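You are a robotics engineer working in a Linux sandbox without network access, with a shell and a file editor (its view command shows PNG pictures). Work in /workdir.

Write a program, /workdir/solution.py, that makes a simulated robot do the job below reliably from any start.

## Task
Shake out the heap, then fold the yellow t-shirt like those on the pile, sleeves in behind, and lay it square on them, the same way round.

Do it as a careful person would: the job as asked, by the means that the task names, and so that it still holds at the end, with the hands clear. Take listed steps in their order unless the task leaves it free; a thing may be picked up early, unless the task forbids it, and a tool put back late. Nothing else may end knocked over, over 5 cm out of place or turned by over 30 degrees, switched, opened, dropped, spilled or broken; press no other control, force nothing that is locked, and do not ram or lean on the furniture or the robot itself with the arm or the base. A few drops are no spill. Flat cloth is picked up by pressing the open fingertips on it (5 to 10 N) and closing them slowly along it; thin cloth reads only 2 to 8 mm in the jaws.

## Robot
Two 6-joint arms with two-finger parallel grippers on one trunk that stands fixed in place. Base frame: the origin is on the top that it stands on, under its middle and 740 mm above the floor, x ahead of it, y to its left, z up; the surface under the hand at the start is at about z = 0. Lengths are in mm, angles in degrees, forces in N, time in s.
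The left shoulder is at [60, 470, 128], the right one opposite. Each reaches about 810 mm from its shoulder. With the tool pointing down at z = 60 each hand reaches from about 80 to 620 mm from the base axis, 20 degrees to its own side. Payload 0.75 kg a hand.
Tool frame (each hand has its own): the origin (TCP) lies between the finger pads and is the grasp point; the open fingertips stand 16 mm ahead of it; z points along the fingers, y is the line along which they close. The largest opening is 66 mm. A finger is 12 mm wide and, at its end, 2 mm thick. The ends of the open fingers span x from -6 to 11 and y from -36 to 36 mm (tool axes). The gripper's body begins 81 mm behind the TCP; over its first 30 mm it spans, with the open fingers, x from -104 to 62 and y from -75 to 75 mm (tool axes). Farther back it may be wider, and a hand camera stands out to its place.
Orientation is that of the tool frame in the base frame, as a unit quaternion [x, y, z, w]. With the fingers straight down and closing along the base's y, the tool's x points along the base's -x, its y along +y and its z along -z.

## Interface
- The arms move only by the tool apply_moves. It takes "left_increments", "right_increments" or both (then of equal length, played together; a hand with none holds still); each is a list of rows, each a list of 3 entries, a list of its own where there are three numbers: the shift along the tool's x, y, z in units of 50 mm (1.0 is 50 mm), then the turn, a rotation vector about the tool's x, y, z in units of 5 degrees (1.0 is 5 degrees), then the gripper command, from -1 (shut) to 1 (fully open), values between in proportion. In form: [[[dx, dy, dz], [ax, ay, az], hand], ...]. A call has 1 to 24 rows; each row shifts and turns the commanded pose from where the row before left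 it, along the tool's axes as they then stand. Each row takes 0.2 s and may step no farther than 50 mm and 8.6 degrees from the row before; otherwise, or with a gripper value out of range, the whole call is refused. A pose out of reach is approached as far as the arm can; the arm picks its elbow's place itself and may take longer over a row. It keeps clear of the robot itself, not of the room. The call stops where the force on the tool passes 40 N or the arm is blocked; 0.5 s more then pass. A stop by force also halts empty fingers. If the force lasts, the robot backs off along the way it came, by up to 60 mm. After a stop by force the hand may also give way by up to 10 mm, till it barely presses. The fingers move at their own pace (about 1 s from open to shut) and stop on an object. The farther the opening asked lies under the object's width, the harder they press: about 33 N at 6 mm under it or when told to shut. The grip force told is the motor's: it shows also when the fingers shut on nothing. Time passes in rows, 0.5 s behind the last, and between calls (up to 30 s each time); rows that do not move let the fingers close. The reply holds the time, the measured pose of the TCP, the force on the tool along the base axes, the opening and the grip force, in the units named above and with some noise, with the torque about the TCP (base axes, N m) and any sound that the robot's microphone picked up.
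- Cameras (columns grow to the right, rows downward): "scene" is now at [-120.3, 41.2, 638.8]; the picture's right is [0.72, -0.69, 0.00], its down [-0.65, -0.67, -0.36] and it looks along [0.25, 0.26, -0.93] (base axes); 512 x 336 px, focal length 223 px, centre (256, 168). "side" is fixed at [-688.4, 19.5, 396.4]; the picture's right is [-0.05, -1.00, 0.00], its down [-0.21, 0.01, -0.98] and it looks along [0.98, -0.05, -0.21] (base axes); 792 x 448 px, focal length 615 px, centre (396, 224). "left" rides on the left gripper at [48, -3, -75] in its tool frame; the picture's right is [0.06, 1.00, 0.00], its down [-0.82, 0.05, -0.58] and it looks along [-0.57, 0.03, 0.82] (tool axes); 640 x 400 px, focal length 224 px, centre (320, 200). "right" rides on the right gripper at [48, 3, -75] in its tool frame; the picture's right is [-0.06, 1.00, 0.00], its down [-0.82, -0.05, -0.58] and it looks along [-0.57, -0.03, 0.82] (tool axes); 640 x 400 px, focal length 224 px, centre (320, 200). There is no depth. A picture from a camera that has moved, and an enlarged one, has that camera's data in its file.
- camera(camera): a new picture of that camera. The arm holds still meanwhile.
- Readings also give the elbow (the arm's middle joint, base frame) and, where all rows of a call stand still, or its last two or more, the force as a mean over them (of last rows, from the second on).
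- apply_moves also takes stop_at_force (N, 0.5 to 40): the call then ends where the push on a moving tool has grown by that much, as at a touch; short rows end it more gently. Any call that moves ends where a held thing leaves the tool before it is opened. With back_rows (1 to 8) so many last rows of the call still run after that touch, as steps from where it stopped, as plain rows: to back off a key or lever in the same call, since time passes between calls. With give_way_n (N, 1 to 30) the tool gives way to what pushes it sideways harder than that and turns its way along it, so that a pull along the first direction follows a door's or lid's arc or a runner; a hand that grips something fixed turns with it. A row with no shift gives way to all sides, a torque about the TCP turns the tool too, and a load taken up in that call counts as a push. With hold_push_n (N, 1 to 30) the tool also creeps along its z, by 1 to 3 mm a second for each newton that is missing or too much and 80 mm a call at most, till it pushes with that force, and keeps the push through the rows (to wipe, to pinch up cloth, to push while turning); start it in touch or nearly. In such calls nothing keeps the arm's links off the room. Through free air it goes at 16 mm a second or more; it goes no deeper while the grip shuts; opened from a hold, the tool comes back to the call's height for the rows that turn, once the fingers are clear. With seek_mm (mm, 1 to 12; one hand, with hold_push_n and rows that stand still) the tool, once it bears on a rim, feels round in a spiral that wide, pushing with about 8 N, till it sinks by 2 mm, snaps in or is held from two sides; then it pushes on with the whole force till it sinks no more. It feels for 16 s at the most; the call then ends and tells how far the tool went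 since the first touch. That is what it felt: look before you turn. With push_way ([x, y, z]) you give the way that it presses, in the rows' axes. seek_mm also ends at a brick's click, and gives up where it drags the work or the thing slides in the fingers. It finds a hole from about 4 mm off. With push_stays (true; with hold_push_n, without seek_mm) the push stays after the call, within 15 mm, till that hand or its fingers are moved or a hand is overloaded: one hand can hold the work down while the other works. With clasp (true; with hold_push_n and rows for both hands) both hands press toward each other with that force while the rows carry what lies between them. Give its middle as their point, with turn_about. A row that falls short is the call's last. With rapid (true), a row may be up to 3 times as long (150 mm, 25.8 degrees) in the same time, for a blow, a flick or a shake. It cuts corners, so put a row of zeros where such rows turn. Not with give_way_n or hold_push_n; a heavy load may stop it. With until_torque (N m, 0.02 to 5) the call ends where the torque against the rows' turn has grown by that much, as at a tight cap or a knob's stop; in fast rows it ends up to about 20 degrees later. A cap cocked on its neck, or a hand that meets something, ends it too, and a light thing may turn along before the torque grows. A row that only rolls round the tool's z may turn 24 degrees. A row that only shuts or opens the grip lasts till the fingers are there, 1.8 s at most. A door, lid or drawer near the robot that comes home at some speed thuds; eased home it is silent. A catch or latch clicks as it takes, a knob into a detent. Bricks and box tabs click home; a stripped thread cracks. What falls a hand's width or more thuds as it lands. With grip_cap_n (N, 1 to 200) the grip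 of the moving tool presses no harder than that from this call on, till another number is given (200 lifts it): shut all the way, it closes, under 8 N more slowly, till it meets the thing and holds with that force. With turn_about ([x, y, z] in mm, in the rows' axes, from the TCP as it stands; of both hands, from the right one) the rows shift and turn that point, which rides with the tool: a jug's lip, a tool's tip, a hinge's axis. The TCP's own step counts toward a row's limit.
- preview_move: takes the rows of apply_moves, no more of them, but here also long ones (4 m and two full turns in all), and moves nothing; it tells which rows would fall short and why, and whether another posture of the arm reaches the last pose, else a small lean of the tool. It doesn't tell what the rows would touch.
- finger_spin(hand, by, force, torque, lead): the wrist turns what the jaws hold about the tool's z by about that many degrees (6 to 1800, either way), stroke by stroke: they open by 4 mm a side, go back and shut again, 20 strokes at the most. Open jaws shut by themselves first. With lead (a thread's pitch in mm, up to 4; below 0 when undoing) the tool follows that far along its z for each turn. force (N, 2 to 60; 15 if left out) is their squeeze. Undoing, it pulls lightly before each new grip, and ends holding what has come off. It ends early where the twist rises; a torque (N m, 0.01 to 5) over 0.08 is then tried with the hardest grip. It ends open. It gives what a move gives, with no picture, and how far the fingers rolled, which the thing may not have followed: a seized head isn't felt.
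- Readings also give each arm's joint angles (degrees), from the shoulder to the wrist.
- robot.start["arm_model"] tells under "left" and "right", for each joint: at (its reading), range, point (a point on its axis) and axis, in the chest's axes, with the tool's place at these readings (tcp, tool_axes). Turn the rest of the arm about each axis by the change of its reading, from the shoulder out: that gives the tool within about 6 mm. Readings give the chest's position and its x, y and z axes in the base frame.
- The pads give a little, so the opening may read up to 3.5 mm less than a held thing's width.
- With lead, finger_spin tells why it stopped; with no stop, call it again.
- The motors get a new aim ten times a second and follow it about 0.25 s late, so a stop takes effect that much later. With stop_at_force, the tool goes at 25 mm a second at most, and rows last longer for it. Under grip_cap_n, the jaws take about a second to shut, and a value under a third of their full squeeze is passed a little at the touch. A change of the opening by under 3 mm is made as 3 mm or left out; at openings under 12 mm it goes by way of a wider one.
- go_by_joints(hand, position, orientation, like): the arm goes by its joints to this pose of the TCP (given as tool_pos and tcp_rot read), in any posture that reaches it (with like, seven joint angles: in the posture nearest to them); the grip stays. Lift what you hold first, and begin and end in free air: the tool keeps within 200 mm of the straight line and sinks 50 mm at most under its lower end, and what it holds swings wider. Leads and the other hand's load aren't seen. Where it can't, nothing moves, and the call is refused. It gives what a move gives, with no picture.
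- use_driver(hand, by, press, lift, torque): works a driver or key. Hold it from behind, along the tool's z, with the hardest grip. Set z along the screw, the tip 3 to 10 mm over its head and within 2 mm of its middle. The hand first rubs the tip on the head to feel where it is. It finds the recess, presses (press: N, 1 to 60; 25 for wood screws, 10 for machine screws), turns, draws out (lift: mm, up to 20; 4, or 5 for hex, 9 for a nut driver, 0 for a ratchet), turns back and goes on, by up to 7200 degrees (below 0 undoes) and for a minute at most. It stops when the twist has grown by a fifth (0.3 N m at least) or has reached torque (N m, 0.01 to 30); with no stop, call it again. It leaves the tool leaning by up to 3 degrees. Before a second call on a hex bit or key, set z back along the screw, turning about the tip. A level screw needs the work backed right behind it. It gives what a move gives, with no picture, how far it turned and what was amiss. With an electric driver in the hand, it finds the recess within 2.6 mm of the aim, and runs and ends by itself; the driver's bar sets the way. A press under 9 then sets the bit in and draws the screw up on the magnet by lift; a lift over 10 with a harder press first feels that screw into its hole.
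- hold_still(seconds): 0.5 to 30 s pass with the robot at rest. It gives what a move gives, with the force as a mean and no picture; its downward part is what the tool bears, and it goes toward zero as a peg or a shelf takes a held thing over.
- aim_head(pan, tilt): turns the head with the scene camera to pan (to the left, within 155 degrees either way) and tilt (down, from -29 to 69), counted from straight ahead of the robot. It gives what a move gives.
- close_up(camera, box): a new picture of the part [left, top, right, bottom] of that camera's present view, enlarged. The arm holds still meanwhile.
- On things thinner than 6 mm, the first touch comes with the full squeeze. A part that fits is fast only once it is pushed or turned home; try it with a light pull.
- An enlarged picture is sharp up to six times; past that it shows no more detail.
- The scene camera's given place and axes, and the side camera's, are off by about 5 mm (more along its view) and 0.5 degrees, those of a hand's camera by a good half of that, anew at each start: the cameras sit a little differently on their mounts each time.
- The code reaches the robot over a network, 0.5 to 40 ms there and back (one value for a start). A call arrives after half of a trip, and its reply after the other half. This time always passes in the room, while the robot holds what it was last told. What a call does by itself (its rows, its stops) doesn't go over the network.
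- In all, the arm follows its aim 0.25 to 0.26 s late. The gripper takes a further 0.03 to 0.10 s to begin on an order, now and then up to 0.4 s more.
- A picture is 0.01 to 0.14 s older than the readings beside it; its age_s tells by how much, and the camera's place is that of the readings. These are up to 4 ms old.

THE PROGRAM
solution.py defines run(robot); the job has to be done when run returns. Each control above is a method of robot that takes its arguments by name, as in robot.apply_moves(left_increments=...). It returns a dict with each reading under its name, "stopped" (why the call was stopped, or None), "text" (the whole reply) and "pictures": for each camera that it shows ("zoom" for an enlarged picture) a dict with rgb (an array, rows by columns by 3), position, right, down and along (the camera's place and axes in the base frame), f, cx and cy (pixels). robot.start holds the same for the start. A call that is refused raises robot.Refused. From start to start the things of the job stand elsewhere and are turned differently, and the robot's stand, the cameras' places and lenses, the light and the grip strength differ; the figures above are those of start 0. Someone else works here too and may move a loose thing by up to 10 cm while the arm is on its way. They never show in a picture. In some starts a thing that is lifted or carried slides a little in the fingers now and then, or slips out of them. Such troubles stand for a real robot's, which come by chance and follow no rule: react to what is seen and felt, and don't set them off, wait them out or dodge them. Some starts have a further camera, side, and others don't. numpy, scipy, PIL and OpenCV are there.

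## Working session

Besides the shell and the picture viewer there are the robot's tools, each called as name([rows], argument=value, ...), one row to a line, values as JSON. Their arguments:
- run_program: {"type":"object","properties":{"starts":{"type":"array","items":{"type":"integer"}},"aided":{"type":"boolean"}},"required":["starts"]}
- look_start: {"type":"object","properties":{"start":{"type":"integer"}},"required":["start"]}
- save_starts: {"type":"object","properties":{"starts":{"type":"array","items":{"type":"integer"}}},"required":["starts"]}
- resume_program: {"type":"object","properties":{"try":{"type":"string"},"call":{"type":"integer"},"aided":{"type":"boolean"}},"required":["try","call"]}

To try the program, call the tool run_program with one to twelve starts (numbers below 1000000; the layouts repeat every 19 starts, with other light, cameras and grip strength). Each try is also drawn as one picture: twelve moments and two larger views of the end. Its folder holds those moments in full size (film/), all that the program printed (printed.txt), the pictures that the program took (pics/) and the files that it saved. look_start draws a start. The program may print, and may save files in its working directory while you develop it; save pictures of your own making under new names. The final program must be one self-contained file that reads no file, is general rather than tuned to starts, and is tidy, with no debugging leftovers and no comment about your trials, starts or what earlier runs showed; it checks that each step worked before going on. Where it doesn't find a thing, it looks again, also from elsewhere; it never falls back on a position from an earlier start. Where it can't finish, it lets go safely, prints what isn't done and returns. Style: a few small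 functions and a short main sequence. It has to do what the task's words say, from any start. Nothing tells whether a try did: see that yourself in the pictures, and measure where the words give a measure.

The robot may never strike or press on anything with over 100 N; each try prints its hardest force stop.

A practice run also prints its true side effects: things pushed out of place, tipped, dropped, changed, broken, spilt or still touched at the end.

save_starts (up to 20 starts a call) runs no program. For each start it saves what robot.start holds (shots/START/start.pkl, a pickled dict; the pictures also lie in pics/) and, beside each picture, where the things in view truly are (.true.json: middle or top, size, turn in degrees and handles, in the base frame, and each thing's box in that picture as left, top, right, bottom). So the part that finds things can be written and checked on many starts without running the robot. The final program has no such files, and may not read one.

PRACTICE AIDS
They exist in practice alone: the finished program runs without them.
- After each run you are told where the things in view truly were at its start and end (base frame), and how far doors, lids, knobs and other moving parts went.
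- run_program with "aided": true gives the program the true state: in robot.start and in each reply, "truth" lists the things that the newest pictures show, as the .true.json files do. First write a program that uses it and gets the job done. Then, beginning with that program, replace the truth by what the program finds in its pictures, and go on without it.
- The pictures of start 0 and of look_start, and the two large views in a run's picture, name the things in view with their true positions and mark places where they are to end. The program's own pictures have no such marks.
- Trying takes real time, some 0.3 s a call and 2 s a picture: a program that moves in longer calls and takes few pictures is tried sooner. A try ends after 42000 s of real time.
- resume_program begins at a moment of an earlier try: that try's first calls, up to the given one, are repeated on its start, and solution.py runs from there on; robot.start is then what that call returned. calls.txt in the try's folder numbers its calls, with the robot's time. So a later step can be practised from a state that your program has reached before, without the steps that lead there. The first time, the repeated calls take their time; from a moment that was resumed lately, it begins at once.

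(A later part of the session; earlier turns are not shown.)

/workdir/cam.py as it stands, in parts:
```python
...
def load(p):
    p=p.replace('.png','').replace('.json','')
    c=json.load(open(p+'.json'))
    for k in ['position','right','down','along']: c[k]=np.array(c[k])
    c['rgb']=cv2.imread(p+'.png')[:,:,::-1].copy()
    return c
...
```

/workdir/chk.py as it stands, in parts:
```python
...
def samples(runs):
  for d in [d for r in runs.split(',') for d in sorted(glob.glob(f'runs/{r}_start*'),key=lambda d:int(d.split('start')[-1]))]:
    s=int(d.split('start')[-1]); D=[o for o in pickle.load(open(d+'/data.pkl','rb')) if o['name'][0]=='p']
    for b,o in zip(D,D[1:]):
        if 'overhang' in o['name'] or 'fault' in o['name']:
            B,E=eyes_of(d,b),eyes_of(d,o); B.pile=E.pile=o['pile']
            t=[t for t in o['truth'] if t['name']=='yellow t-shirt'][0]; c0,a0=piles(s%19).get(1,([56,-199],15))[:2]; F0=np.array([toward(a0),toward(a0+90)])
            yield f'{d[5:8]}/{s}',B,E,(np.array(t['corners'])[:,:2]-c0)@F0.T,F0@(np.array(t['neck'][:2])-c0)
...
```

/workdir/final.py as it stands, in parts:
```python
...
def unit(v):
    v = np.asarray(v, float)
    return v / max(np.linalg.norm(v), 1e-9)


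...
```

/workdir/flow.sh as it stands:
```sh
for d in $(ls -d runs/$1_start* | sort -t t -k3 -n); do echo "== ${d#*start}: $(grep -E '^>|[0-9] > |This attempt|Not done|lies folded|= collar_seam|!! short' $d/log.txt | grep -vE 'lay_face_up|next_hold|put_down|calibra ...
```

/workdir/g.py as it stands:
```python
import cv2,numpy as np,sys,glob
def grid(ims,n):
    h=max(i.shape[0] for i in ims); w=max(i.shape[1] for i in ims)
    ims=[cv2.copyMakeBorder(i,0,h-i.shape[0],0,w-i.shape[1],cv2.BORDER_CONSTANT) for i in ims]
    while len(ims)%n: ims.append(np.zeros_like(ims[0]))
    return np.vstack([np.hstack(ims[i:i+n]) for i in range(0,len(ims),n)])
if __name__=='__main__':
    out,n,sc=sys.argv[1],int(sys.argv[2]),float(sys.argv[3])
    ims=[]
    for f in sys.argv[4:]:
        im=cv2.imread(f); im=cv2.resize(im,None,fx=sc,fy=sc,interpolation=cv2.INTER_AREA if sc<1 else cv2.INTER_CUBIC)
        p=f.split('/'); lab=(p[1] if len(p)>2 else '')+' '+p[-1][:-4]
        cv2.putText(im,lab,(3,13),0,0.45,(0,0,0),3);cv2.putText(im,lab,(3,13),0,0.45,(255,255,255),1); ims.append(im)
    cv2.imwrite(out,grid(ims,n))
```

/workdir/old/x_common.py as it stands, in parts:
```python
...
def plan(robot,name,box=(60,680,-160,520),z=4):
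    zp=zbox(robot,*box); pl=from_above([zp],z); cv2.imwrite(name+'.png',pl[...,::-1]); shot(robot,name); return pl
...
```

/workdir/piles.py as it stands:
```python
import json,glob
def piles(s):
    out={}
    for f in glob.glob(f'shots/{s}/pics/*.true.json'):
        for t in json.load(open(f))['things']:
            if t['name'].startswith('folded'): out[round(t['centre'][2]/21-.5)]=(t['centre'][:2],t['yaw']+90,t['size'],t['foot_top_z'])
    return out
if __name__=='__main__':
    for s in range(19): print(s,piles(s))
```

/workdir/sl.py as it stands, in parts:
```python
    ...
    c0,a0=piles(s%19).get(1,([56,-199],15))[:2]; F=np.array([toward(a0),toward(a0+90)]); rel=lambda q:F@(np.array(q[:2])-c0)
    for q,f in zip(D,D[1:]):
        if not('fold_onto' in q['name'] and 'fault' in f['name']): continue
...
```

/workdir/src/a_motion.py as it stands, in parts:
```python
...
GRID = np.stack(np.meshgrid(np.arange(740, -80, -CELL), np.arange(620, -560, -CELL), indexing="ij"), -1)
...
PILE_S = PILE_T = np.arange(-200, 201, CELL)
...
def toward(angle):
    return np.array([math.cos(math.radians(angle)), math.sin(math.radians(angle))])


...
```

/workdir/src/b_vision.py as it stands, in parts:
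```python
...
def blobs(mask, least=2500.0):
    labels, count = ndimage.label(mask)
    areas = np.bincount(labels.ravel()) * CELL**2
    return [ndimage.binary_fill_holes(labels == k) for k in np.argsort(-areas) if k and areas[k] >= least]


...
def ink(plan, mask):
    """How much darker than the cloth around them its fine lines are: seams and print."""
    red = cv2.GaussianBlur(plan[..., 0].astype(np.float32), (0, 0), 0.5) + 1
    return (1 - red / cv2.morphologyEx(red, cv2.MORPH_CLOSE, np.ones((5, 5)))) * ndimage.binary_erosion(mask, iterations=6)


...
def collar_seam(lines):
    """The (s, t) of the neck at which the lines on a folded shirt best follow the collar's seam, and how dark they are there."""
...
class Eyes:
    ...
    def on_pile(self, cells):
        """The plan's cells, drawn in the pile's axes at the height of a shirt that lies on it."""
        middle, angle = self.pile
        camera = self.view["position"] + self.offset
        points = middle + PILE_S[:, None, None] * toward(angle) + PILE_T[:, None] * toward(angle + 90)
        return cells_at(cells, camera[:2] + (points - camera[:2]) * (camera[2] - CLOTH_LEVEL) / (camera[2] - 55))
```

run_program(starts=[129,130,131,132,133,134,135,138,142,143,144,146], aided=true)

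```text
start 129: the program ran to its end; ended at 199 s after 189 calls; force stops 0; side effects: none; picture: runs/038_start129/film.png
truly, at the start (base frame, mm): yellow t-shirt middle [121.0, 148.0, 36.0], its own corners (two of the hem, then the upper outer ends) [[194.0, 144.0, 3.0], [109.0, 127.0, 20.0], [105.0, 249.0, 1.0], [175.0, 71.0, 1.0]], the middle of its top edge [29.0, 196.0, 3.0], 17% lying open; folded yellow t-shirt middle [201.0, -215.0, 31.0], turned -91.0 degrees; folded yellow t-shirt middle [210.0, -213.0, 10.0], turned -94.0 degrees
truly, at the end (base frame, mm): yellow t-shirt middle [199.0, -218.0, 52.0], its own corners (two of the hem, then the upper outer ends) [[302.0, -165.0, 50.0], [314.0, -301.0, 48.0], [258.0, -178.0, 54.0], [240.0, -262.0, 49.0]], the middle of its top edge [327.0, -214.0, 37.0], 29% lying open; folded yellow t-shirt middle [201.0, -215.0, 31.0], turned -91.0 degrees; folded yellow t-shirt middle [210.0, -213.0, 10.0], turned -94.0 degrees
truly, parts that move: brown card box right side turns from 90 (shut) to 0 (open) degrees: 0 at the start, 0 to 0 on the way, 0 at the end; brown card box right front ear turns from 90 (shut) to 0 (open) degrees: -0 at the start, -0 to -0 on the way, -0 at the end; brown card box left side turns from 90 (shut) to 0 (open) degrees: 0 at the start, 0 to 0 on the way, 0 at the end; brown card box front wall turns from 90 (shut) to 0 (open) degrees: -0 at the start, -0 to -0 on the way, -0 at the end; brown card box wall top turns from 90 (shut) to 0 (open) degrees: -0 at the start, -0 to -0 on the way, -0 at the end; brown card box inner wall turns from 90 (shut) to 0 (open) degrees: 0 at the start, 0 to 0 on the way, 0 at the end

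start 130: the program ran to its end; ended at 245 s after 227 calls; force stops 0; side effects: none; picture: runs/038_start130/film.png
truly, at the start (base frame, mm): yellow t-shirt middle [121.0, 148.0, 36.0], its own corners (two of the hem, then the upper outer ends) [[194.0, 144.0, 3.0], [109.0, 127.0, 20.0], [105.0, 249.0, 1.0], [175.0, 71.0, 1.0]], the middle of its top edge [29.0, 196.0, 3.0], 17% lying open; folded yellow t-shirt middle [135.0, -215.0, 31.0], turned -97.0 degrees; folded yellow t-shirt middle [144.0, -218.0, 10.0], turned -99.0 degrees
truly, at the end (base frame, mm): yellow t-shirt middle [567.0, 77.0, 9.0], its own corners (two of the hem, then the upper outer ends) [[649.0, 367.0, 7.0], [386.0, 220.0, 2.0], [461.0, -128.0, 3.0], [457.0, 85.0, 2.0]], the middle of its top edge [643.0, -114.0, 2.0], 58% lying open; folded yellow t-shirt middle [135.0, -215.0, 31.0], turned -97.0 degrees; folded yellow t-shirt middle [144.0, -218.0, 10.0], turned -99.0 degrees
G['limit']: raise TimeUp()
                                        ^^^^^^^^^^^^^^
<run_path>.TimeUp

start 131: the program ran to its end; ended at 243 s after 165 calls; force stops 0; side effects: none; picture: runs/038_start131/film.png
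truly, at the start (base frame, mm): yellow t-shirt middle [129.0, 112.0, 36.0], its own corners (two of the hem, then the upper outer ends) [[56.0, 116.0, 3.0], [141.0, 133.0, 20.0], [145.0, 11.0, 1.0], [75.0, 189.0, 1.0]], the middle of its top edge [221.0, 64.0, 3.0], 17% lying open; folded yellow t-shirt middle [188.0, -246.0, 31.0], turned -62.0 degrees; folded yellow t-shirt middle [188.0, -244.0, 10.0], turned -62.0 degrees
truly, at the end (base frame, mm): yellow t-shirt middle [358.0, 133.0, 5.0], its own corners (two of the hem, then the upper outer ends) [[89.0, 293.0, 2.0], [113.0, -57.0, 13.0], [466.0, -46.0, 1.0], [434.0, 322.0, 1.0]], the middle of its top edge [580.0, 145.0, 2.0], 94% lying open; folded yellow t-shirt middle [188.0, -246.0, 31.0], turned -62.0 degrees; folded yellow t-shirt middle [188.0, -244.0, 10.0], turned -62.0 degrees
G['limit']: raise TimeUp()
                                        ^^^^^^^^^^^^^^
<run_path>.TimeUp

start 132: the program ran to its end; ended at 242 s after 234 calls; force stops 0; side effects: class tee is still touched; picture: runs/038_start132/film.png
truly, at the start (base frame, mm): yellow t-shirt middle [121.0, 148.0, 36.0], its own corners (two of the hem, then the upper outer ends) [[194.0, 144.0, 3.0], [109.0, 127.0, 20.0], [105.0, 249.0, 1.0], [175.0, 71.0, 1.0]], the middle of its top edge [29.0, 196.0, 3.0], 17% lying open; folded yellow t-shirt middle [248.0, -218.0, 31.0], turned -100.0 degrees; folded yellow t-shirt middle [258.0, -222.0, 10.0], turned -103.0 degrees
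truly, at the end (base frame, mm): yellow t-shirt middle [407.0, 105.0, 7.0], its own corners (two of the hem, then the upper outer ends) [[142.0, 142.0, 2.0], [165.0, 74.0, 3.0], [547.0, 172.0, 17.0], [498.0, 39.0, 1.0]], the middle of its top edge [626.0, 109.0, 2.0], 49% lying open; folded yellow t-shirt middle [258.0, -222.0, 10.0], turned -103.0 degrees; folded yellow t-shirt middle [248.0, -218.0, 31.0], turned -100.0 degrees; skull board middle [365.0, 160.0, -316.0], turned -90.0 degrees; skull plinth middle [367.0, -35.0, -308.0], turned -90.0 degrees; eye layer middle [277.0, 101.0, -303.0], turned -90.0 degrees; dome layer middle [243.0, 219.0, -304.0], turned -90.0 degrees; chin layer middle [277.0, -171.0, -303.0], turned -90.0 degrees; brown card box right front ear middle [266.0, 340.0, -318.0], turned to -0.0 degrees (shut 90.0, open 0.0); layer board middle [365.0, -230.0, -316.0], turned -90.0 degrees; brown card box middle [368.0, 455.0, -318.0], turned -90.0 degrees
truly, parts that move: brown card box right front ear turns from 90 (shut) to 0 (open) degrees: -0 at the start, -0 to -0 on the way, -0 at the end; brown card box front wall turns from 90 (shut) to 0 (open) degrees: -0 at the start, -0 to -0 on the way, -0 at the end; brown card box wall top turns from 90 (shut) to 0 (open) degrees: -0 at the start, -0 to -0 on the way, -0 at the end; brown card box inner wall turns from 90 (shut) to 0 (open) degrees: 0 at the start, 0 to 0 on the way, 0 at the end; brown card box left front ear turns from 90 (shut) to 0 (open) degrees: -0 at the start, -0 to -0 on the way, -0 at the end
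G['limit']: raise TimeUp()
                                        ^^^^^^^^^^^^^^
<run_path>.TimeUp

start 133: the program ran to its end; ended at 137 s after 148 calls; force stops 0; side effects: none; picture: runs/038_start133/film.png
truly, at the start (base frame, mm): yellow t-shirt middle [129.0, 162.0, 36.0], its own corners (two of the hem, then the upper outer ends) [[56.0, 166.0, 3.0], [141.0, 183.0, 20.0], [145.0, 61.0, 1.0], [75.0, 239.0, 1.0]], the middle of its top edge [221.0, 114.0, 3.0], 17% lying open; folded yellow t-shirt middle [76.0, -247.0, 31.0], turned -95.0 degrees; folded yellow t-shirt middle [85.0, -249.0, 10.0], turned -97.0 degrees
truly, at the end (base frame, mm): yellow t-shirt middle [85.0, -248.0, 55.0], its own corners (two of the hem, then the upper outer ends) [[171.0, -239.0, 48.0], [189.0, -296.0, 46.0], [139.0, -222.0, 56.0], [165.0, -278.0, 49.0]], the middle of its top edge [212.0, -255.0, 25.0], 28% lying open; folded yellow t-shirt middle [76.0, -247.0, 31.0], turned -95.0 degrees; folded yellow t-shirt middle [85.0, -249.0, 10.0], turned -97.0 degrees

start 134: the program ran to its end; ended at 205 s after 191 calls; force stops 0; side effects: none; picture: runs/038_start134/film.png
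truly, at the start (base frame, mm): yellow t-shirt middle [79.0, 212.0, 36.0], its own corners (two of the hem, then the upper outer ends) [[6.0, 216.0, 3.0], [91.0, 233.0, 20.0], [95.0, 111.0, 1.0], [25.0, 289.0, 1.0]], the middle of its top edge [171.0, 164.0, 3.0], 17% lying open; folded yellow t-shirt middle [97.0, -203.0, 31.0], turned -73.0 degrees; folded yellow t-shirt middle [106.0, -190.0, 10.0], turned -76.0 degrees
truly, at the end (base frame, mm): yellow t-shirt middle [79.0, -206.0, 53.0], its own corners (two of the hem, then the upper outer ends) [[163.0, -116.0, 64.0], [195.0, -204.0, 52.0], [124.0, -156.0, 54.0], [121.0, -198.0, 46.0]], the middle of its top edge [205.0, -172.0, 51.0], 29% lying open; folded yellow t-shirt middle [97.0, -203.0, 31.0], turned -73.0 degrees; folded yellow t-shirt middle [106.0, -190.0, 10.0], turned -76.0 degrees

start 135: the program ran to its end; ended at 133 s after 149 calls; force stops 0; side effects: none; picture: runs/038_start135/film.png
truly, at the start (base frame, mm): yellow t-shirt middle [129.0, 162.0, 36.0], its own corners (two of the hem, then the upper outer ends) [[56.0, 166.0, 3.0], [141.0, 183.0, 20.0], [145.0, 61.0, 1.0], [75.0, 239.0, 1.0]], the middle of its top edge [221.0, 114.0, 3.0], 17% lying open; folded yellow t-shirt middle [236.0, -209.0, 31.0], turned -103.0 degrees; folded yellow t-shirt middle [246.0, -212.0, 10.0], turned -105.0 degrees
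truly, at the end (base frame, mm): yellow t-shirt middle [222.0, -211.0, 52.0], its own corners (two of the hem, then the upper outer ends) [[338.0, -154.0, 47.0], [323.0, -270.0, 50.0], [296.0, -218.0, 49.0], [281.0, -243.0, 47.0]], the middle of its top edge [339.0, -243.0, 44.0], 30% lying open; folded yellow t-shirt middle [236.0, -209.0, 31.0], turned -103.0 degrees; folded yellow t-shirt middle [246.0, -212.0, 10.0], turned -105.0 degrees

start 138: the program ran to its end; ended at 151 s after 161 calls; force stops 0; side effects: none; picture: runs/038_start138/film.png
truly, at the start (base frame, mm): yellow t-shirt middle [129.0, 162.0, 36.0], its own corners (two of the hem, then the upper outer ends) [[56.0, 166.0, 3.0], [141.0, 183.0, 20.0], [145.0, 61.0, 1.0], [75.0, 239.0, 1.0]], the middle of its top edge [221.0, 114.0, 3.0], 17% lying open; folded yellow t-shirt middle [178.0, -237.0, 31.0], turned -83.0 degrees; folded yellow t-shirt middle [190.0, -228.0, 10.0], turned -86.0 degrees
truly, at the end (base frame, mm): yellow t-shirt middle [171.0, -233.0, 52.0], its own corners (two of the hem, then the upper outer ends) [[283.0, -163.0, 44.0], [285.0, -278.0, 50.0], [240.0, -203.0, 50.0], [222.0, -275.0, 51.0]], the middle of its top edge [290.0, -204.0, 45.0], 29% lying open; folded yellow t-shirt middle [190.0, -228.0, 10.0], turned -86.0 degrees; folded yellow t-shirt middle [158.0, -231.0, 31.0], turned -85.0 degrees

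start 142: the program ran to its end; ended at 241 s after 199 calls; force stops 0; side effects: class tee is still touched; picture: runs/038_start142/film.png
truly, at the start (base frame, mm): yellow t-shirt middle [121.0, 148.0, 36.0], its own corners (two of the hem, then the upper outer ends) [[194.0, 144.0, 3.0], [109.0, 127.0, 20.0], [105.0, 249.0, 1.0], [175.0, 71.0, 1.0]], the middle of its top edge [29.0, 196.0, 3.0], 17% lying open; folded yellow t-shirt middle [183.0, -229.0, 31.0], turned -95.0 degrees; folded yellow t-shirt middle [192.0, -230.0, 10.0], turned -97.0 degrees
truly, at the end (base frame, mm): yellow t-shirt middle [219.0, -228.0, 87.0], its own corners (two of the hem, then the upper outer ends) [[314.0, -172.0, 34.0], [298.0, -311.0, 36.0], [277.0, -191.0, 53.0], [246.0, -242.0, 46.0]], the middle of its top edge [322.0, -224.0, 14.0], 22% lying open; folded yellow t-shirt middle [177.0, -226.0, 31.0], turned -94.0 degrees; folded yellow t-shirt middle [192.0, -230.0, 10.0], turned -97.0 degrees
G['limit']: raise TimeUp()
                                        ^^^^^^^^^^^^^^
<run_path>.TimeUp

start 143: the program ran to its end; ended at 132 s after 144 calls; force stops 0; side effects: none; picture: runs/038_start143/film.png
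truly, at the start (base frame, mm): yellow t-shirt middle [121.0, 148.0, 36.0], its own corners (two of the hem, then the upper outer ends) [[194.0, 144.0, 3.0], [109.0, 127.0, 20.0], [105.0, 249.0, 1.0], [175.0, 71.0, 1.0]], the middle of its top edge [29.0, 196.0, 3.0], 17% lying open; folded yellow t-shirt middle [191.0, -227.0, 31.0], turned -89.0 degrees; folded yellow t-shirt middle [199.0, -222.0, 10.0], turned -91.0 degrees
truly, at the end (base frame, mm): yellow t-shirt middle [184.0, -222.0, 54.0], its own corners (two of the hem, then the upper outer ends) [[289.0, -158.0, 51.0], [297.0, -284.0, 47.0], [223.0, -181.0, 60.0], [251.0, -265.0, 48.0]], the middle of its top edge [308.0, -206.0, 42.0], 28% lying open; folded yellow t-shirt middle [191.0, -227.0, 31.0], turned -89.0 degrees; folded yellow t-shirt middle [199.0, -222.0, 10.0], turned -91.0 degrees

start 144: the program ran to its end; ended at 244 s after 229 calls; force stops 0; side effects: class tee is still touched; picture: runs/038_start144/film.png
truly, at the start (base frame, mm): yellow t-shirt middle [71.0, 198.0, 36.0], its own corners (two of the hem, then the upper outer ends) [[144.0, 194.0, 3.0], [59.0, 177.0, 20.0], [55.0, 299.0, 1.0], [125.0, 121.0, 1.0]], the middle of its top edge [-21.0, 246.0, 3.0], 17% lying open
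truly, at the end (base frame, mm): yellow t-shirt middle [248.0, 77.0, 233.0], its own corners (two of the hem, then the upper outer ends) [[234.0, 264.0, 452.0], [223.0, 250.0, 134.0], [252.0, 11.0, 3.0], [238.0, -72.0, 448.0]], the middle of its top edge [263.0, -92.0, 191.0], 16% lying open
G['limit']: raise TimeUp()
                                        ^^^^^^^^^^^^^^
<run_path>.TimeUp

start 146: the program ran to its end; ended at 183 s after 179 calls; force stops 0; side effects: none; picture: runs/038_start146/film.png
truly, at the start (base frame, mm): yellow t-shirt middle [121.0, 148.0, 36.0], its own corners (two of the hem, then the upper outer ends) [[194.0, 144.0, 3.0], [109.0, 127.0, 20.0], [105.0, 249.0, 1.0], [175.0, 71.0, 1.0]], the middle of its top edge [29.0, 196.0, 3.0], 17% lying open; folded yellow t-shirt middle [78.0, -207.0, 31.0], turned -92.0 degrees
truly, at the end (base frame, mm): yellow t-shirt middle [79.0, -190.0, 55.0], its own corners (two of the hem, then the upper outer ends) [[171.0, -153.0, 44.0], [172.0, -229.0, 46.0], [131.0, -168.0, 58.0], [179.0, -174.0, 47.0]], the middle of its top edge [221.0, -221.0, 50.0], 31% lying open; folded yellow t-shirt middle [77.0, -207.0, 31.0], turned -92.0 degrees; folded yellow t-shirt middle [86.0, -205.0, 10.0], turned -94.0 degrees
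```

```bash
cd /workdir; sh flow.sh 038; python3 sk.py 038; python3 sl.py 038 | head -9; grep -h follow_pile runs/038_*/log.txt | tr '\n' ' '; python3 ev.py 038 | cut -c5-
```

```text
== 129: pick_up@7 ends@16 drape@49 drape@65 ends@85 drape@100 drape@116 LAY@134 U@149 X@163   = collar_seam [(126,0) 0.04] The shirt lies folded on the pile. 
== 130: pick_up@8 ends@18 drape@50 ends@69 drape@84 drape@100 LAY@117 U@133 X@147   = collar_seam [(118,-28) 0.04] !! the collar does not show in the middle. take_back@185 pick_up@208 ends@214 drape@229 
== 131: pick_up@8 ends@17 drape@69 drape@85 LAY@103 ends@125 drape@140 drape@157 ends@177 drape@193 drape@209 LAY@227 U@242 
== 132: pick_up@8 ends@16 drape@47 LAY@63 U@79 X@92   = collar_seam [(130,26) 0.03] !! the collar does not show in the middle. take_back@129 pick_up@152 ends@157 drape@171 drape@187 LAY@203 U@219 X@233 
== 133: pick_up@8 ends@17 drape@49 LAY@67 U@83 X@97   = collar_seam [(136,-4) 0.03] The shirt lies folded on the pile. 
== 134: pick_up@9 ends@19 drape@51 ends@70 drape@85 ends@105 drape@120 LAY@137 U@153 X@167   = collar_seam [(108,-16) 0.04] The shirt lies folded on the pile. 
== 135: pick_up@7 ends@16 drape@48 LAY@66 U@82 X@96   = collar_seam [(116,-12) 0.03] The shirt lies folded on the pile. 
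== 138: pick_up@8 ends@17 drape@47 drape@63 LAY@80 U@96 X@113   = collar_seam [(124,10) 0.03] The shirt lies folded on the pile. 
== 142: pick_up@9 ends@17 drape@49 ends@69 drape@84 drape@99 LAY@115 ends@137 drape@152 drape@167 LAY@184 U@200 X@214 
== 143: pick_up@8 ends@17 drape@50 LAY@66 U@81 X@94   = collar_seam [(124,12) 0.04] The shirt lies folded on the pile. 
== 144: pick_up@8 ends@18 drape@52 LAY@68 U@84 X@100 !! the shirt stands out beyond the pile's edges. take_back@139 pick_up@161 ends@168 drape@184 ends@203 drape@219 drape@238 
== 146: pick_up@8 ends@17 drape@48 ends@68 drape@99 LAY@116 U@132 X@146   = collar_seam [(146,-8) 0.03] The shirt lies folded on the pile. 
038 129 dx    1 dy    8 dzcal   -4 dz   -4 span  120 ds    6 true    7 axis   2 hemskew    6 | neck    3 h0   52 h1  -84 t [-100 -115  113   93]
038 130 dx    6 dy    8 dzcal   -3 dz   -4 span  128 ds   -6 true    0 axis   1 hemskew    4 | neck  -28 h0   48 h1  -97 t [-102 -137   95   91]
038 132 dx    4 dy    4 dzcal  -10 dz  -10 span  124 ds   -2 true    2 axis   1 hemskew   -1 | neck   28 h0   46 h1  -42 t [-96 -93 125  85]
038 133 dx   -1 dy    6 dzcal   -5 dz   -5 span  120 ds    6 true    5 axis   3 hemskew   25 | neck    4 h0   16 h1  -39 t [-102 -106  122   75]
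038 134 dx   -7 dy    8 dzcal   12 dz   11 span  129 ds    7 true   -0 axis  -1 hemskew   -6 | neck   -2 h0   64 h1  -30 t [-101 -117  122   93]
038 135 dx   -1 dy    5 dzcal    4 dz    5 span  136 ds    0 true   -1 axis  -0 hemskew   10 | neck  -10 h0   77 h1  -40 t [-106 -126  122   88]
038 138 dx   -3 dy    0 dzcal    3 dz    3 span  131 ds   11 true    8 axis   1 hemskew   -1 | neck   19 h0   61 h1  -54 t [ -84 -109  112  101]
038 143 dx    5 dy    4 dzcal   -5 dz   -6 span  123 ds    2 true    7 axis   2 hemskew    4 | neck   19 h0   67 h1  -59 t [ -92 -113  108   91]
038 144 dx    5 dy    3 dzcal    5 dz    6 span  131 ds   -6 true   -1 axis   1 hemskew   -4 | neck   28 h0  113 h1  -17 t [-84 -92 118  97]
038 146 dx    1 dy    6 dzcal   -3 dz   -2 span  126 ds    0 true    1 axis   2 hemskew   14 | neck   -9 h0   57 h1  -19 t [ -91 -105  138   90]
Ropen Rdist Rslv  after wR | Lopen Ldist Lslv after wL | farW angle x
  -60   178   209   153  5.1 |     6   104   155   159  5.8 |   228    -1   201 038/129
  -59   181   192   131  4.0 |    85    12    89   177  5.2 |   219   -10   248 038/132
  -46   175   182   136  6.2 |     3    90   151   155  6.0 |   221     7   178 038/138
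  -44   176   211   158  5.1 |   -17   107   158   147  6.5 |   221     1   191 038/143
  -44   164   181   142  4.2 |     0    90   114   110  7.2 |   211    15    56 038/144
  -30   146   165   131  4.6 |    21   110   120   145  6.1 |   248   -13   236 038/135
  -21   136   179   154  5.2 |     5   119   115   124  4.2 |   239    17    97 038/134
  -14   124   159   136  3.3 |    12   106   129   145  4.4 |   227    -5    76 038/133
  = follow_pile (0.00,0.00)   = follow_pile (0.00,-0.00)   = follow_pile (0.00,-0.00)   = follow_pile (0.00,-0.00)   = follow_pile (0.00,0.00)   = follow_pile (0.00,-0.00)   = follow_pile (-8,-0.97)   = follow_pile (-2,0.11)   = follow_pile (0.00,0.00)   = follow_pile (0.00,0.00)   = follow_pile (0.00,-0.00) 129 seen [1. 2.] moved (array([0., 0.]), 0.0) NR,FR,FL,NL [-105. -100.] [ 108. -115.] [105. 113.] [-112.   93.] neck [126.   3.] 37.0 hem [100.  52.] [114. -84.] top 78.0 ctr [-2. -3.]
130 seen [-6. -6.] moved (array([0., 0.]), 0.0) NR,FR,FL,NL [-124. -102.] [  81. -137.] [98. 95.] [-122.   91.] neck [111. -28.] 43.0 hem [77. 48.] [102. -97.] top 80.0 ctr [-17. -11.]
132 seen [-7. -2.] moved (array([0., 0.]), 0.0) NR,FR,FL,NL [-97. -96.] [117. -93.] [ 90. 125.] [-119.   85.] neck [121.  28.] 41.0 hem [94. 46.] [106. -42.] top 84.0 ctr [-4.  2.]
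133 seen [ 8. -3.] moved (array([0., 0.]), 0.0) NR,FR,FL,NL [ -84. -102.] [ 122. -106.] [105. 122.] [-107.   75.] neck [136.   4.] 25.0 hem [94. 16.] [117. -39.] top 80.0 ctr [ 9. -0.]
134 seen [-3.  5.] moved (array([0., 0.]), 0.0) NR,FR,FL,NL [-123. -101.] [  85. -117.] [ 76. 122.] [-127.   93.] neck [112.  -2.] 51.0 hem [89. 64.] [ 93. -30.] top 86.0 ctr [-18.   2.]
135 seen [-4. -7.] moved (array([0., 0.]), 0.0) NR,FR,FL,NL [-117. -106.] [  84. -126.] [ 82. 122.] [-120.   88.] neck [108. -10.] 44.0 hem [87. 77.] [ 98. -40.] top 79.0 ctr [-13.  -5.]
138 seen [-0.  1.] moved (array([-19.,   8.]), -2.0) NR,FR,FL,NL [-123.  -84.] [  95. -109.] [105. 112.] [-114.  101.] neck [115.  19.] 45.0 hem [113.  61.] [101. -54.] top 74.0 ctr [-6.  5.]
143 seen [-1. -1.] moved (array([0., 0.]), 0.0) NR,FR,FL,NL [-109.  -92.] [  94. -113.] [102. 108.] [-122.   91.] neck [117.  19.] 42.0 hem [99. 67.] [105. -59.] top 86.0 ctr [-7.  5.]
144 seen [-4. -1.] moved (array([0., 0.]), 0.0) NR,FR,FL,NL [-124.  -84.] [ 86. -92.] [ 76. 118.] [-139.   97.] neck [97. 28.] 43.0 hem [ 68. 113.] [ 93. -17.] top 88.0 ctr [-27.  18.]
146 seen [ 2. -3.] moved (array([-1., -0.]), 0.0) NR,FR,FL,NL [-113.  -91.] [ 104. -105.] [ 98. 138.] [-114.   90.] neck [143.  -9.] 50.0 hem [91. 57.] [ 95. -19.] top 87.0 ctr [ 0. 17.]
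```

View /workdir/v/a.png

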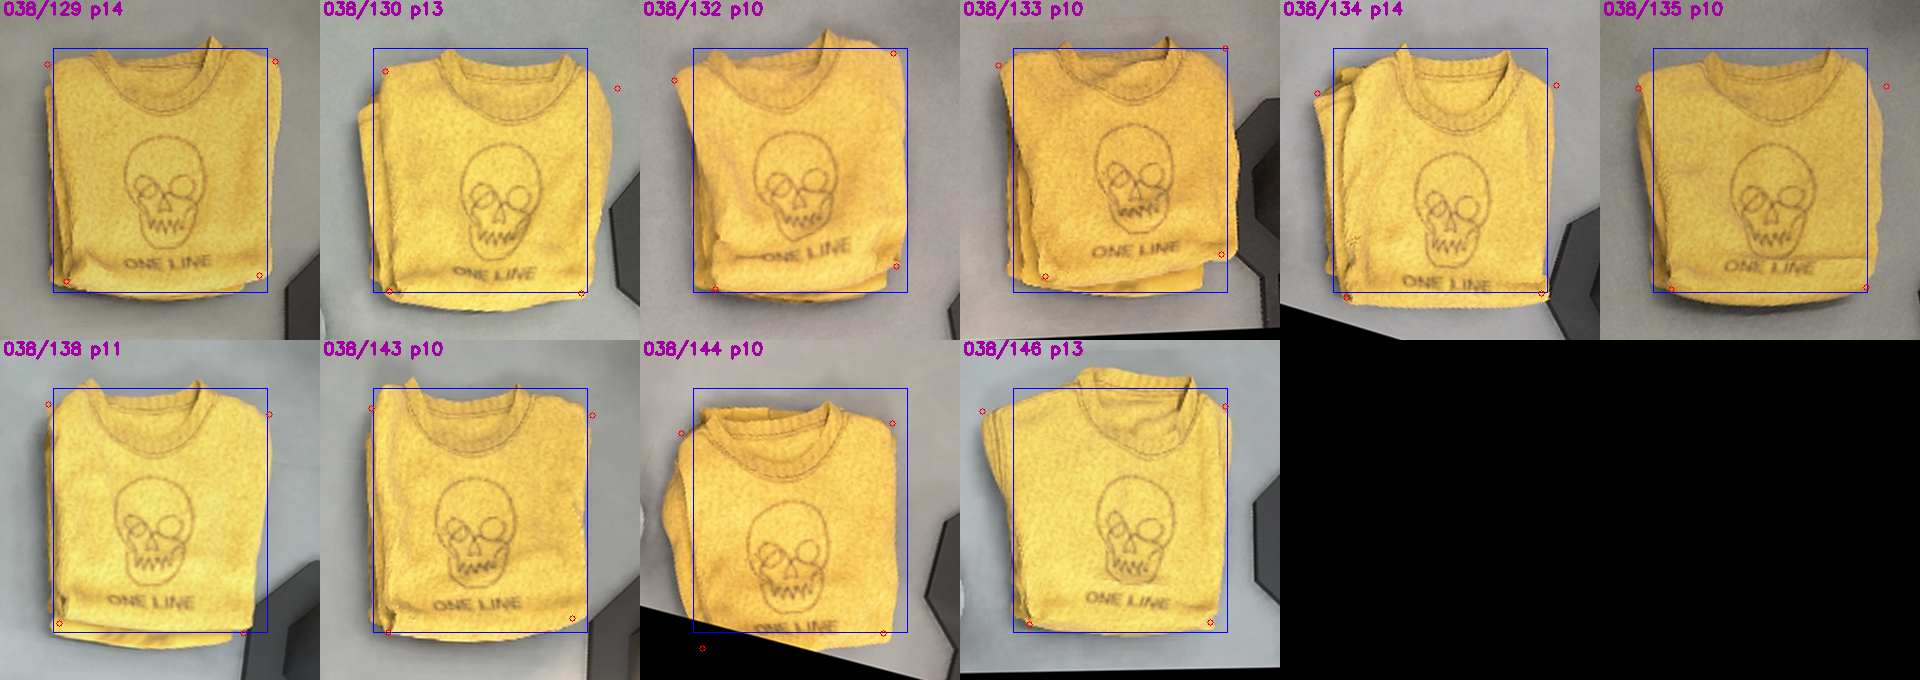

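```bash
cd /workdir && python3 - <<'E'
import pickle
D=pickle.load(open('runs/038_start129/data.pkl','rb'))
o=[o for o in D if 'fault' in o['name']][0]
for t in o['truth']:
    if 't-shirt' in t['name']: print(t)
E
sed -i "s/for q,f in zip(D,D\[1:\]):/for q,f in zip(D,D[1+(int(r)>37):]):/" sl.py; python3 sl.py 038; python3 g.py v/a.png 4 0.55 runs/038_start{129,133,134,135,138,143,146}/end_top.png runs/038_start{129,133,134,135,138,143,146}/end_side.png 2>&1 | tail -1; ls runs/038_*/end_side.png
```

```text
{'name': 'yellow t-shirt', 'centre': [199.0, -218.0, 52.0], 'corners': [[91.0, -120.0, 65.0], [94.0, -313.0, 65.0], [307.0, -332.0, 44.0], [308.0, -104.0, 50.0]], 'top_z': 78.0, 'own_corners': [[302.0, -165.0, 50.0], [314.0, -301.0, 48.0], [258.0, -178.0, 54.0], [240.0, -262.0, 49.0]], 'lies_open': 0.29, 'neck': [327.0, -214.0, 37.0]}
{'name': 'folded yellow t-shirt', 'centre': [201.0, -215.0, 31.0], 'size': [215.0, 244.0, 21.0], 'yaw': -91.0, 'tilt': 0, 'foot_top_z': [21.0, 41.0]}
{'name': 'folded yellow t-shirt', 'centre': [210.0, -213.0, 10.0], 'size': [215.0, 244.0, 21.0], 'yaw': -94.0, 'tilt': 0, 'foot_top_z': [-2.0, 22.0]}
Ropen Rdist Rslv  after wR | Lopen Ldist Lslv after wL | farW angle x
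   15   100   155   154  5.3 |    34    90   153   124  4.3 |   239    17    97 038/134
   22    74   165   146  3.7 |    36   110   150   101  4.4 |   243    -2    78 038/146
   23    97   158   142  4.5 |     5    85   161   110  7.5 |   211    15    56 038/144
   24    85   170   140  7.8 |    13   110   164   133  6.3 |   232    -7   135 038/130
   25   104   154   136  6.2 |    15    78   163   155  6.2 |   221     7   178 038/138
   25    91   170   131  4.6 |    30   101   165   145  6.4 |   248   -13   236 038/135
   27    83   159   136  3.3 |     8   110   163   145  4.6 |   227    -5    76 038/133
   31    90   160   131  4.0 |     1    96   164   177  6.0 |   219   -10   248 038/132
   38    80   160   153  5.1 |     5   104   156   159  5.8 |   228    -1   201 038/129
   44    88   158   158  5.1 |    -3    92   173   147  6.6 |   221     1   191 038/143
[[ 1.   -0.34 -0.06  0.31 -0.06 -0.73  0.07  0.58  0.56  0.36 -0.37 -0.36
   0.54]
 [-0.37 -0.33  0.6   0.   -0.02  0.85  0.52 -0.43 -0.27 -0.56  1.   -0.33
   0.04]]
runs/038_start129/end_side.png
runs/038_start133/end_side.png
runs/038_start134/end_side.png
runs/038_start135/end_side.png
runs/038_start138/end_side.png
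runs/038_start143/end_side.png
runs/038_start146/end_side.png
```

```bash
cd /workdir && python3 - <<'E'
import cv2
from g import grid
I=[cv2.resize(cv2.imread(f'runs/038_start{s}/end_{k}.png'),(380,h),interpolation=cv2.INTER_AREA) for k,h in (('top',340),('side',230)) for s in (129,133,134,135,146)]
import numpy as np
cv2.imwrite('v/a.png',np.vstack([np.hstack(I[:5]),np.hstack(I[5:])]))
E
```

```text
(no output)
```

View /workdir/v/a.png

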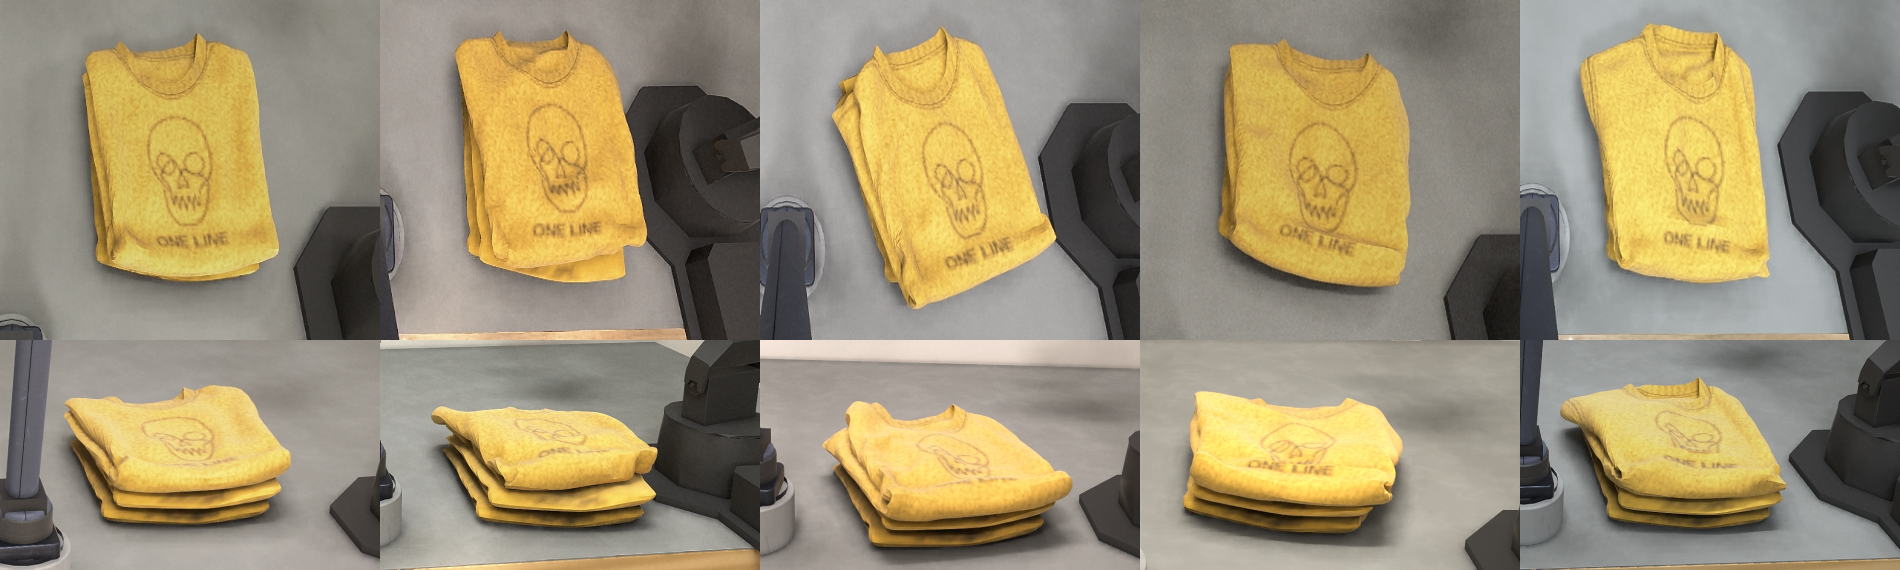

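```bash
cd /workdir && cat > op.py <<'E'
"""sleeve crossing (c2-c3) / hem spread (h0-h1) through the last fold: python3 op.py RUNS"""
import sys,glob,pickle
from final import *
for r in sys.argv[1].split(','):
  for d in sorted(glob.glob(f'runs/{r}_start*'),key=lambda d:int(d.split('start')[-1])):
    rows=[]
    for o in pickle.load(open(d+'/data.pkl','rb')):
        t=[t for t in o['truth'] or [] if t['name']=='yellow t-shirt']
        if not t: continue
        O=np.array(t[0]['own_corners'])
        if o['name'][0]=='x':
            L,R=o['tips']['left'],o['tips']['right']
            if np.linalg.norm(L-R)<250: v=unit((L-R)[:2]); rows.append(f"{(O[2]-O[3])[:2]@v:3.0f}/{(O[0]-O[1])[:2]@v:<3.0f}")
        if 'fault' in o['name'] and rows: print(r,d.split('start')[-1],' '.join(rows[:7]+rows[8:-1:3]+rows[-1:]),'END',f"{(O[2]-O[3])[:2]@v:3.0f}"); rows=[]
E
python3 op.py 033,038
```

```text
033 38 117/81   51/81   48/82   56/93   56/98   48/101  46/102  46/102 END  46
033 39  74/89   15/77   15/78   16/83   14/99   14/110  14/112  14/112 END  14
033 41 134/90  100/90   99/90  107/100 109/111 113/117 115/119 115/119 END 114
033 42 114/101  83/86   84/93   87/105  87/114  87/120  87/120  87/120 END  87
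033 45 102/84   74/46   78/73   78/85   79/100  79/117  78/117  78/117 END  78
033 50 120/102  64/72   64/71   66/83   69/99   67/137  67/138  67/138 END  67
033 52 137/99   90/110  90/113  90/125  90/127  88/134  89/134  89/134 END  89
033 53 136/86   98/53   99/51  104/51  108/56  108/95  109/96  109/96  END 109
033 56 148/6   100/28  101/29  102/31  114/33  115/38  116/40  116/40  END 116
033 59 144/83   77/84   70/73   72/72   80/82   88/105  88/106  88/106 END  89
038 129 132/75  106/65  106/65   96/94   82/111  77/123  82/131  83/133  82/130  84/136  85/136 END  85
038 130 137/82   98/77   97/76   97/94   65/125  41/142  42/142  43/139  42/139  42/144  41/146 END  41
038 132 141/57  108/58  110/48  105/62  102/69   93/84   90/84   89/87   88/86   89/85   89/88  END  90
038 133 127/37   89/37   88/37   86/42   63/61   60/60   59/58   58/57   56/57   54/57   55/56  END  55
038 134 119/72   51/80   51/80   43/85   41/85   41/93   42/95   43/90   40/90   40/93   40/94  END  39
038 135 142/91   68/106  50/70   47/81   35/94   28/104  30/106  29/112  29/113  28/116  27/117 END  27
038 138 138/83   86/97   85/98   88/103  88/102  72/103  68/110  68/115  68/111  69/114  70/114 END  70
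038 143 150/86  106/76  106/76  110/84   95/100  90/116  89/122  87/121  85/123  85/126 END  85
038 144 141/98   63/105  63/106  57/107  53/106  46/139  44/138  43/128  42/124  42/129  41/131 END  41
038 146 131/40   50/44   49/44   53/53   38/70   19/74   12/74    8/74    3/76    4/75    5/76  END   5
```

```bash
cd /workdir && for d in runs/038_*; do grep -E '^w[0-9]+:[0-9]+ w' $d/log.txt | sed "s/w[0-9]*://g; s/pinch.*//; s/^/${d#*start}: /"; grep -oE 'w428:[0-9]+ >' $d/log.txt | tr '\n' ' '; echo; done | grep .; cat chk.py
```

```text
129: 196 198 196 196 194 194 194 192 192 190 188 188 188 184 192   
w428:190 > 
130: 206 206 204 201 199 199 198 197 197 195 195 195 195 194 197   
w428:192 > 
132: 186 190 192 192 192 192 190 190 188 186 188 188 188 188 190   
132: 198 200 200 200 196 194 194 190 192 192 190 188 186 186 190   
w428:192 > w428:190 > 
133: 182 182 178 176 181 184 189 193 195 193 194 195 194 191 190   
w428:192 > 
134: 198 196 196 196 196 198 198 198 198 196 196 196 194 190 198   
w428:196 > 
135: 204 206 205 203 203 203 201 201 198 197 197 195 194 192 201   
w428:196 > 
138: 198 198 196 196 198 196 196 194 194 192 188 186 184 182 194   
w428:192 > 
142: 200 200 202 200 200 198 196 194 194 192 192 192 188 186 196   
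w428:192 > 
143: 204 204 202 198 196 192 188 188 186 184 184 182 182 178 188   
w428:186 > 
144: 216 212 208 206 203 201 195 193 191 189 189 185 183 185 193   
w428:188 > 
146: 191 190 186 185 185 190 191 191 192 193 189 188 185 185 190   
w428:188 > 
import sys,glob,pickle
from final import *
from piles import piles
def eyes_of(d,o):
    E=Eyes.__new__(Eyes); E.offset=o['offset']; E.view={'position':o['cam']}; E.plan=cv2.imread(f"{d}/{o['name']}.png")[...,::-1].copy(); E.cloth=yellow(E.plan); return E
def samples(runs):
  for d in [d for r in runs.split(',') for d in sorted(glob.glob(f'runs/{r}_start*'),key=lambda d:int(d.split('start')[-1]))]:
    s=int(d.split('start')[-1]); D=[o for o in pickle.load(open(d+'/data.pkl','rb')) if o['name'][0]=='p']
    for b,o in zip(D,D[1:]):
        if 'overhang' in o['name'] or 'fault' in o['name']:
            B,E=eyes_of(d,b),eyes_of(d,o); B.pile=E.pile=o['pile']
            t=[t for t in o['truth'] if t['name']=='yellow t-shirt'][0]; c0,a0=piles(s%19).get(1,([56,-199],15))[:2]; F0=np.array([toward(a0),toward(a0+90)])
            yield f'{d[5:8]}/{s}',B,E,(np.array(t['corners'])[:,:2]-c0)@F0.T,F0@(np.array(t['neck'][:2])-c0)
if __name__=='__main__':
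  for n,B,E,C,neck in samples(sys.argv[1]):
    a=blobs(E.on_pile(E.cloth)>.5)[0]
    ext=lambda m:np.array([PILE_S[m.any(1)][[0,-1]],PILE_T[m.any(0)][[0,-1]]]).ravel().astype(int)
    k,q=collar_seam(E.on_pile(ink(E.plan,E.cloth))); kb,qb=collar_seam(B.on_pile(ink(B.plan,B.cloth)))
    print(n,ext(a),'| true',int(C[:,0].min()),int(C[:,1].min()),int(C[:,1].max()),'| neck',neck.astype(int),k,'%.3f'%q,'err',(k-neck).astype(int),'pile',kb,'%.3f'%qb)
```

```bash
cd /workdir && cat > chk2.py <<'E'
from chk import *
R=[]
for n,B,E,C,neck in samples(sys.argv[1]):
    if E.plan.shape[:2]!=GRID.shape[:2]: pass
    C=C[np.argsort(np.arctan2(C[:,1],C[:,0]))]
    s=int(n.split('/')[1]); c0,a0=piles(s%19).get(1,([56,-199],15))[:2]; seen=np.array([toward(a0),toward(a0+90)])@(E.pile[0]-c0)
    a=E.on_pile(blobs(E.cloth)[0])>.5
    near,far=PILE_S[a.any(1)][[0,-1]]; r,l=PILE_T[a.any(0)][[0,-1]]; r2,l2=PILE_T[a[PILE_S>75].any(0)][[0,-1]]
    k,q=collar_seam(E.on_pile(ink(E.plan,E.cloth)))
    R.append((r,l,r2,l2,C[1,1],C[2,1],l-r,l2-r,C[2,1]-C[1,1],near,C[0,0],C[3,0],far,*k,*neck,seen[1],E.pile[1]-a0,n))
R.sort(key=lambda r:r[8]); print('   r    l   r2   l2   FR   FL    w   w2    W near   NR   NL  far   ks   kt   ns   nt seen ang')
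for r in R: print(' '.join(f'{v:4.0f}' for v in r[:-1]),r[-1])
A=np.array([r[:-1] for r in R])
for nm,i,j in(('r',0,4),('l',1,5),('l2',3,5),('w',6,8),('w2',7,8),('ks',13,15),('kt',14,16)): print(nm,(A[:,i]-A[:,j]).mean().round(1),(A[:,i]-A[:,j]).std().round(1))
E
python3 chk2.py 034,035,036,038
```

```text
   r    l   r2   l2   FR   FL    w   w2    W near   NR   NL  far   ks   kt   ns   nt seen ang
-128  112 -128  102 -116   80  240  230  196 -132 -115 -116  134  114  -10  117   -9   -0    0 035/120
-110  110 -110  102  -93  108  220  212  201 -128 -117 -111  132  134   -6  129   -0    8   -0 034/108
-120  128 -118  124 -107  101  248  244  208 -130 -125 -115  122  118  -14  111   -8   -4    1 034/104
-116  114 -116  104 -109  100  230  220  209 -138 -127 -120  116  108    4  105    8   -2    0 036/128
 -96  140  -90  114  -92  118  236  210  211 -140 -124 -139  108  100   24   97   28   -1   -0 038/144
-124  108 -124  108 -121   89  232  232  211 -134 -110 -116  126  126   10  119   18    7    1 036/113
-120  132 -114  122 -116   99  252  242  214 -140 -120 -118  124  110   42  107   45    1    0 035/122
-118  110 -118  102 -125   90  228  220  215 -132 -123 -107  138  138    4  124   13  -16    0 036/121
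-118  124 -114  120 -106  111  242  238  217 -138 -115 -118  118  118   -6  112   -7    1    1 035/117
-102  132  -96  132  -85  133  234  234  218 -132 -106 -121  128  122   30  119   34    4    1 034/107
-106  126 -102  126  -93  125  232  232  219 -134  -97 -119  138  130   26  121   28   -2   -0 038/132
-122  120 -122  110 -117  102  242  232  219 -128 -108 -101  132  136    8  130   10   -4    1 035/119
-108  116 -108  112 -113  108  224  220  221 -132 -109 -122  130  124   12  117   19   -1    1 038/143
-122  124 -116  116 -115  106  246  238  221 -138 -119 -109  126  130   12  121   12   -3   -0 034/106
-110  118 -108  114 -109  112  228  224  221 -140 -123 -114  130  124   10  115   19    1   -0 038/138
-104  116 -104  110 -109  114  220  214  223 -134  -98 -110  128  134   14  126   20    3   -0 034/110
-118  116 -108  116 -111  115  234  234  225 -130 -100 -120  136  120    2  142   15   -2    1 034/111
-126  104 -110   98 -130   96  230  224  226 -134 -133 -107  124  120    6  121   14    6    1 036/102
-118  122 -110  122 -106  122  240  240  227 -126  -84 -107  132  136   -4  136    4   -3    2 038/133
-118  116 -118  116 -115  113  234  234  228 -130 -105 -112  130  126    0  126    3    2    1 038/129
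-124  110 -120  106 -122  106  234  230  228 -130 -106 -111  136  124   -2  125    4    1    1 036/101
-130  124 -122  106 -137   95  254  236  232 -142 -124 -122  120  118  -28  111  -28   -6    1 038/130
-114  122 -112  122 -116  120  236  236  236 -134 -107 -113  150  134  -10  141   -3   -4    1 035/116
-126  118 -126  118 -126  112  244  244  238 -136 -130 -114  128  132   24  113   25  -16    1 035/121
-112  128 -110  128 -114  124  240  240  238 -130 -102 -110  140  128   28  122   37   -7    2 034/105
-112  126 -110  118 -117  122  238  230  239 -138 -123 -127  124  108  -16  112   -2    5   -0 038/134
-114  130 -110  128 -113  129  244  242  242 -154 -112 -120  112  114   18  109   19    3    1 036/107
-110  138 -110  138 -105  138  248  248  243 -126 -113 -114  142  146   -8  143   -9   -3    1 038/146
-136  114 -136  112 -132  111  250  248  243 -136 -118 -115  120  116  -10  108   -1   -2    0 035/128
-122  124 -110  122 -126  122  246  244  248 -138 -117 -120  120  116  -12  108  -10   -7    1 038/135
-132  118 -124  118 -137  117  250  250  254 -132 -124 -109  122  128   -6  121   -8   -3    0 035/118
-148  116 -132  116 -137  122  264  264  259 -142  -97 -106  118  112   -6  124    5   12    1 036/112
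r -3.5 7.0
l 9.3 10.5
l2 4.4 7.9
w 12.8 12.6
w2 8.0 11.0
ks 3.4 7.4
kt -5.0 4.1
```

```bash
cd /workdir && python3 - <<'E'
import pickle,glob,cv2,os
from final import *
from g import grid
R=[];I=[]
for d in sorted(glob.glob('runs/03[4568]_start*')):
    D=pickle.load(open(d+'/data.pkl','rb')); st=0
    for o in D:
        t=[t for t in o['truth'] or [] if t['name']=='yellow t-shirt']
        if t and 'fold_onto' in o['name'] and t[0]['top_z']<100: st=t[0]['top_z']
        if 'fault' in o['name']:
            C=np.array(t[0]['corners']); c=C[:,:2]-C[:,:2].mean(0); C=C[np.argsort(np.arctan2(c[:,1],c[:,0]))]; R.append((t[0]['top_z'],*C[:,2],st,d[5:8]+'/'+d.split('start')[-1]))
R.sort(); print(' | '.join(' '.join(f'{v:.0f}' for v in r[:-1])+' '+r[-1] for r in R)); print(np.corrcoef(np.array([r[:-1] for r in R]).T)[0].round(2))
for s in (134,135,143):
    f=sorted(glob.glob(f'runs/038_start{s}/x*_side.png'))
    I+=[cv2.resize(cv2.imread(k)[230:400,440:680],None,fx=2,fy=2,interpolation=cv2.INTER_CUBIC) for k in f[-5::2]]+[cv2.resize(cv2.imread(f'runs/038_start{s}/end_side.png'),(480,340))]
cv2.imwrite('v/a.png',grid(I,4))
E
```

```text
74 66 45 45 64 24 038/138 | 77 60 45 68 62 26 034/110 | 77 75 38 52 52 25 034/105 | 78 54 40 46 59 27 035/121 | 78 65 44 50 65 24 038/129 | 79 53 28 61 66 24 036/121 | 79 59 25 60 57 26 038/135 | 79 62 52 56 70 25 035/119 | 79 66 63 65 61 23 034/108 | 80 65 28 60 53 24 038/130 | 80 72 51 62 69 25 036/113 | 80 73 33 49 50 30 038/133 | 81 59 35 48 69 24 035/118 | 81 64 45 39 57 24 036/101 | 82 57 45 69 61 25 035/120 | 82 64 47 60 53 29 034/104 | 82 64 50 67 70 23 036/128 | 84 63 54 50 62 30 038/132 | 84 65 43 48 66 28 036/107 | 84 77 42 62 70 34 035/122 | 85 59 60 42 63 32 035/128 | 85 73 34 56 66 24 036/102 | 86 47 36 48 68 26 034/111 | 86 56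 61 42 64 21 034/107 | 86 59 41 41 59 24 038/134 | 86 67 36 50 52 35 034/106 | 86 73 42 86 62 28 038/143 | 87 60 52 43 68 34 038/146 | 88 55 46 39 56 27 038/144 | 88 59 55 61 69 28 035/117 | 90 62 40 50 69 33 035/116 | 93 62 38 48 55 26 036/112
[ 1.   -0.17  0.12 -0.18  0.09  0.41]
```

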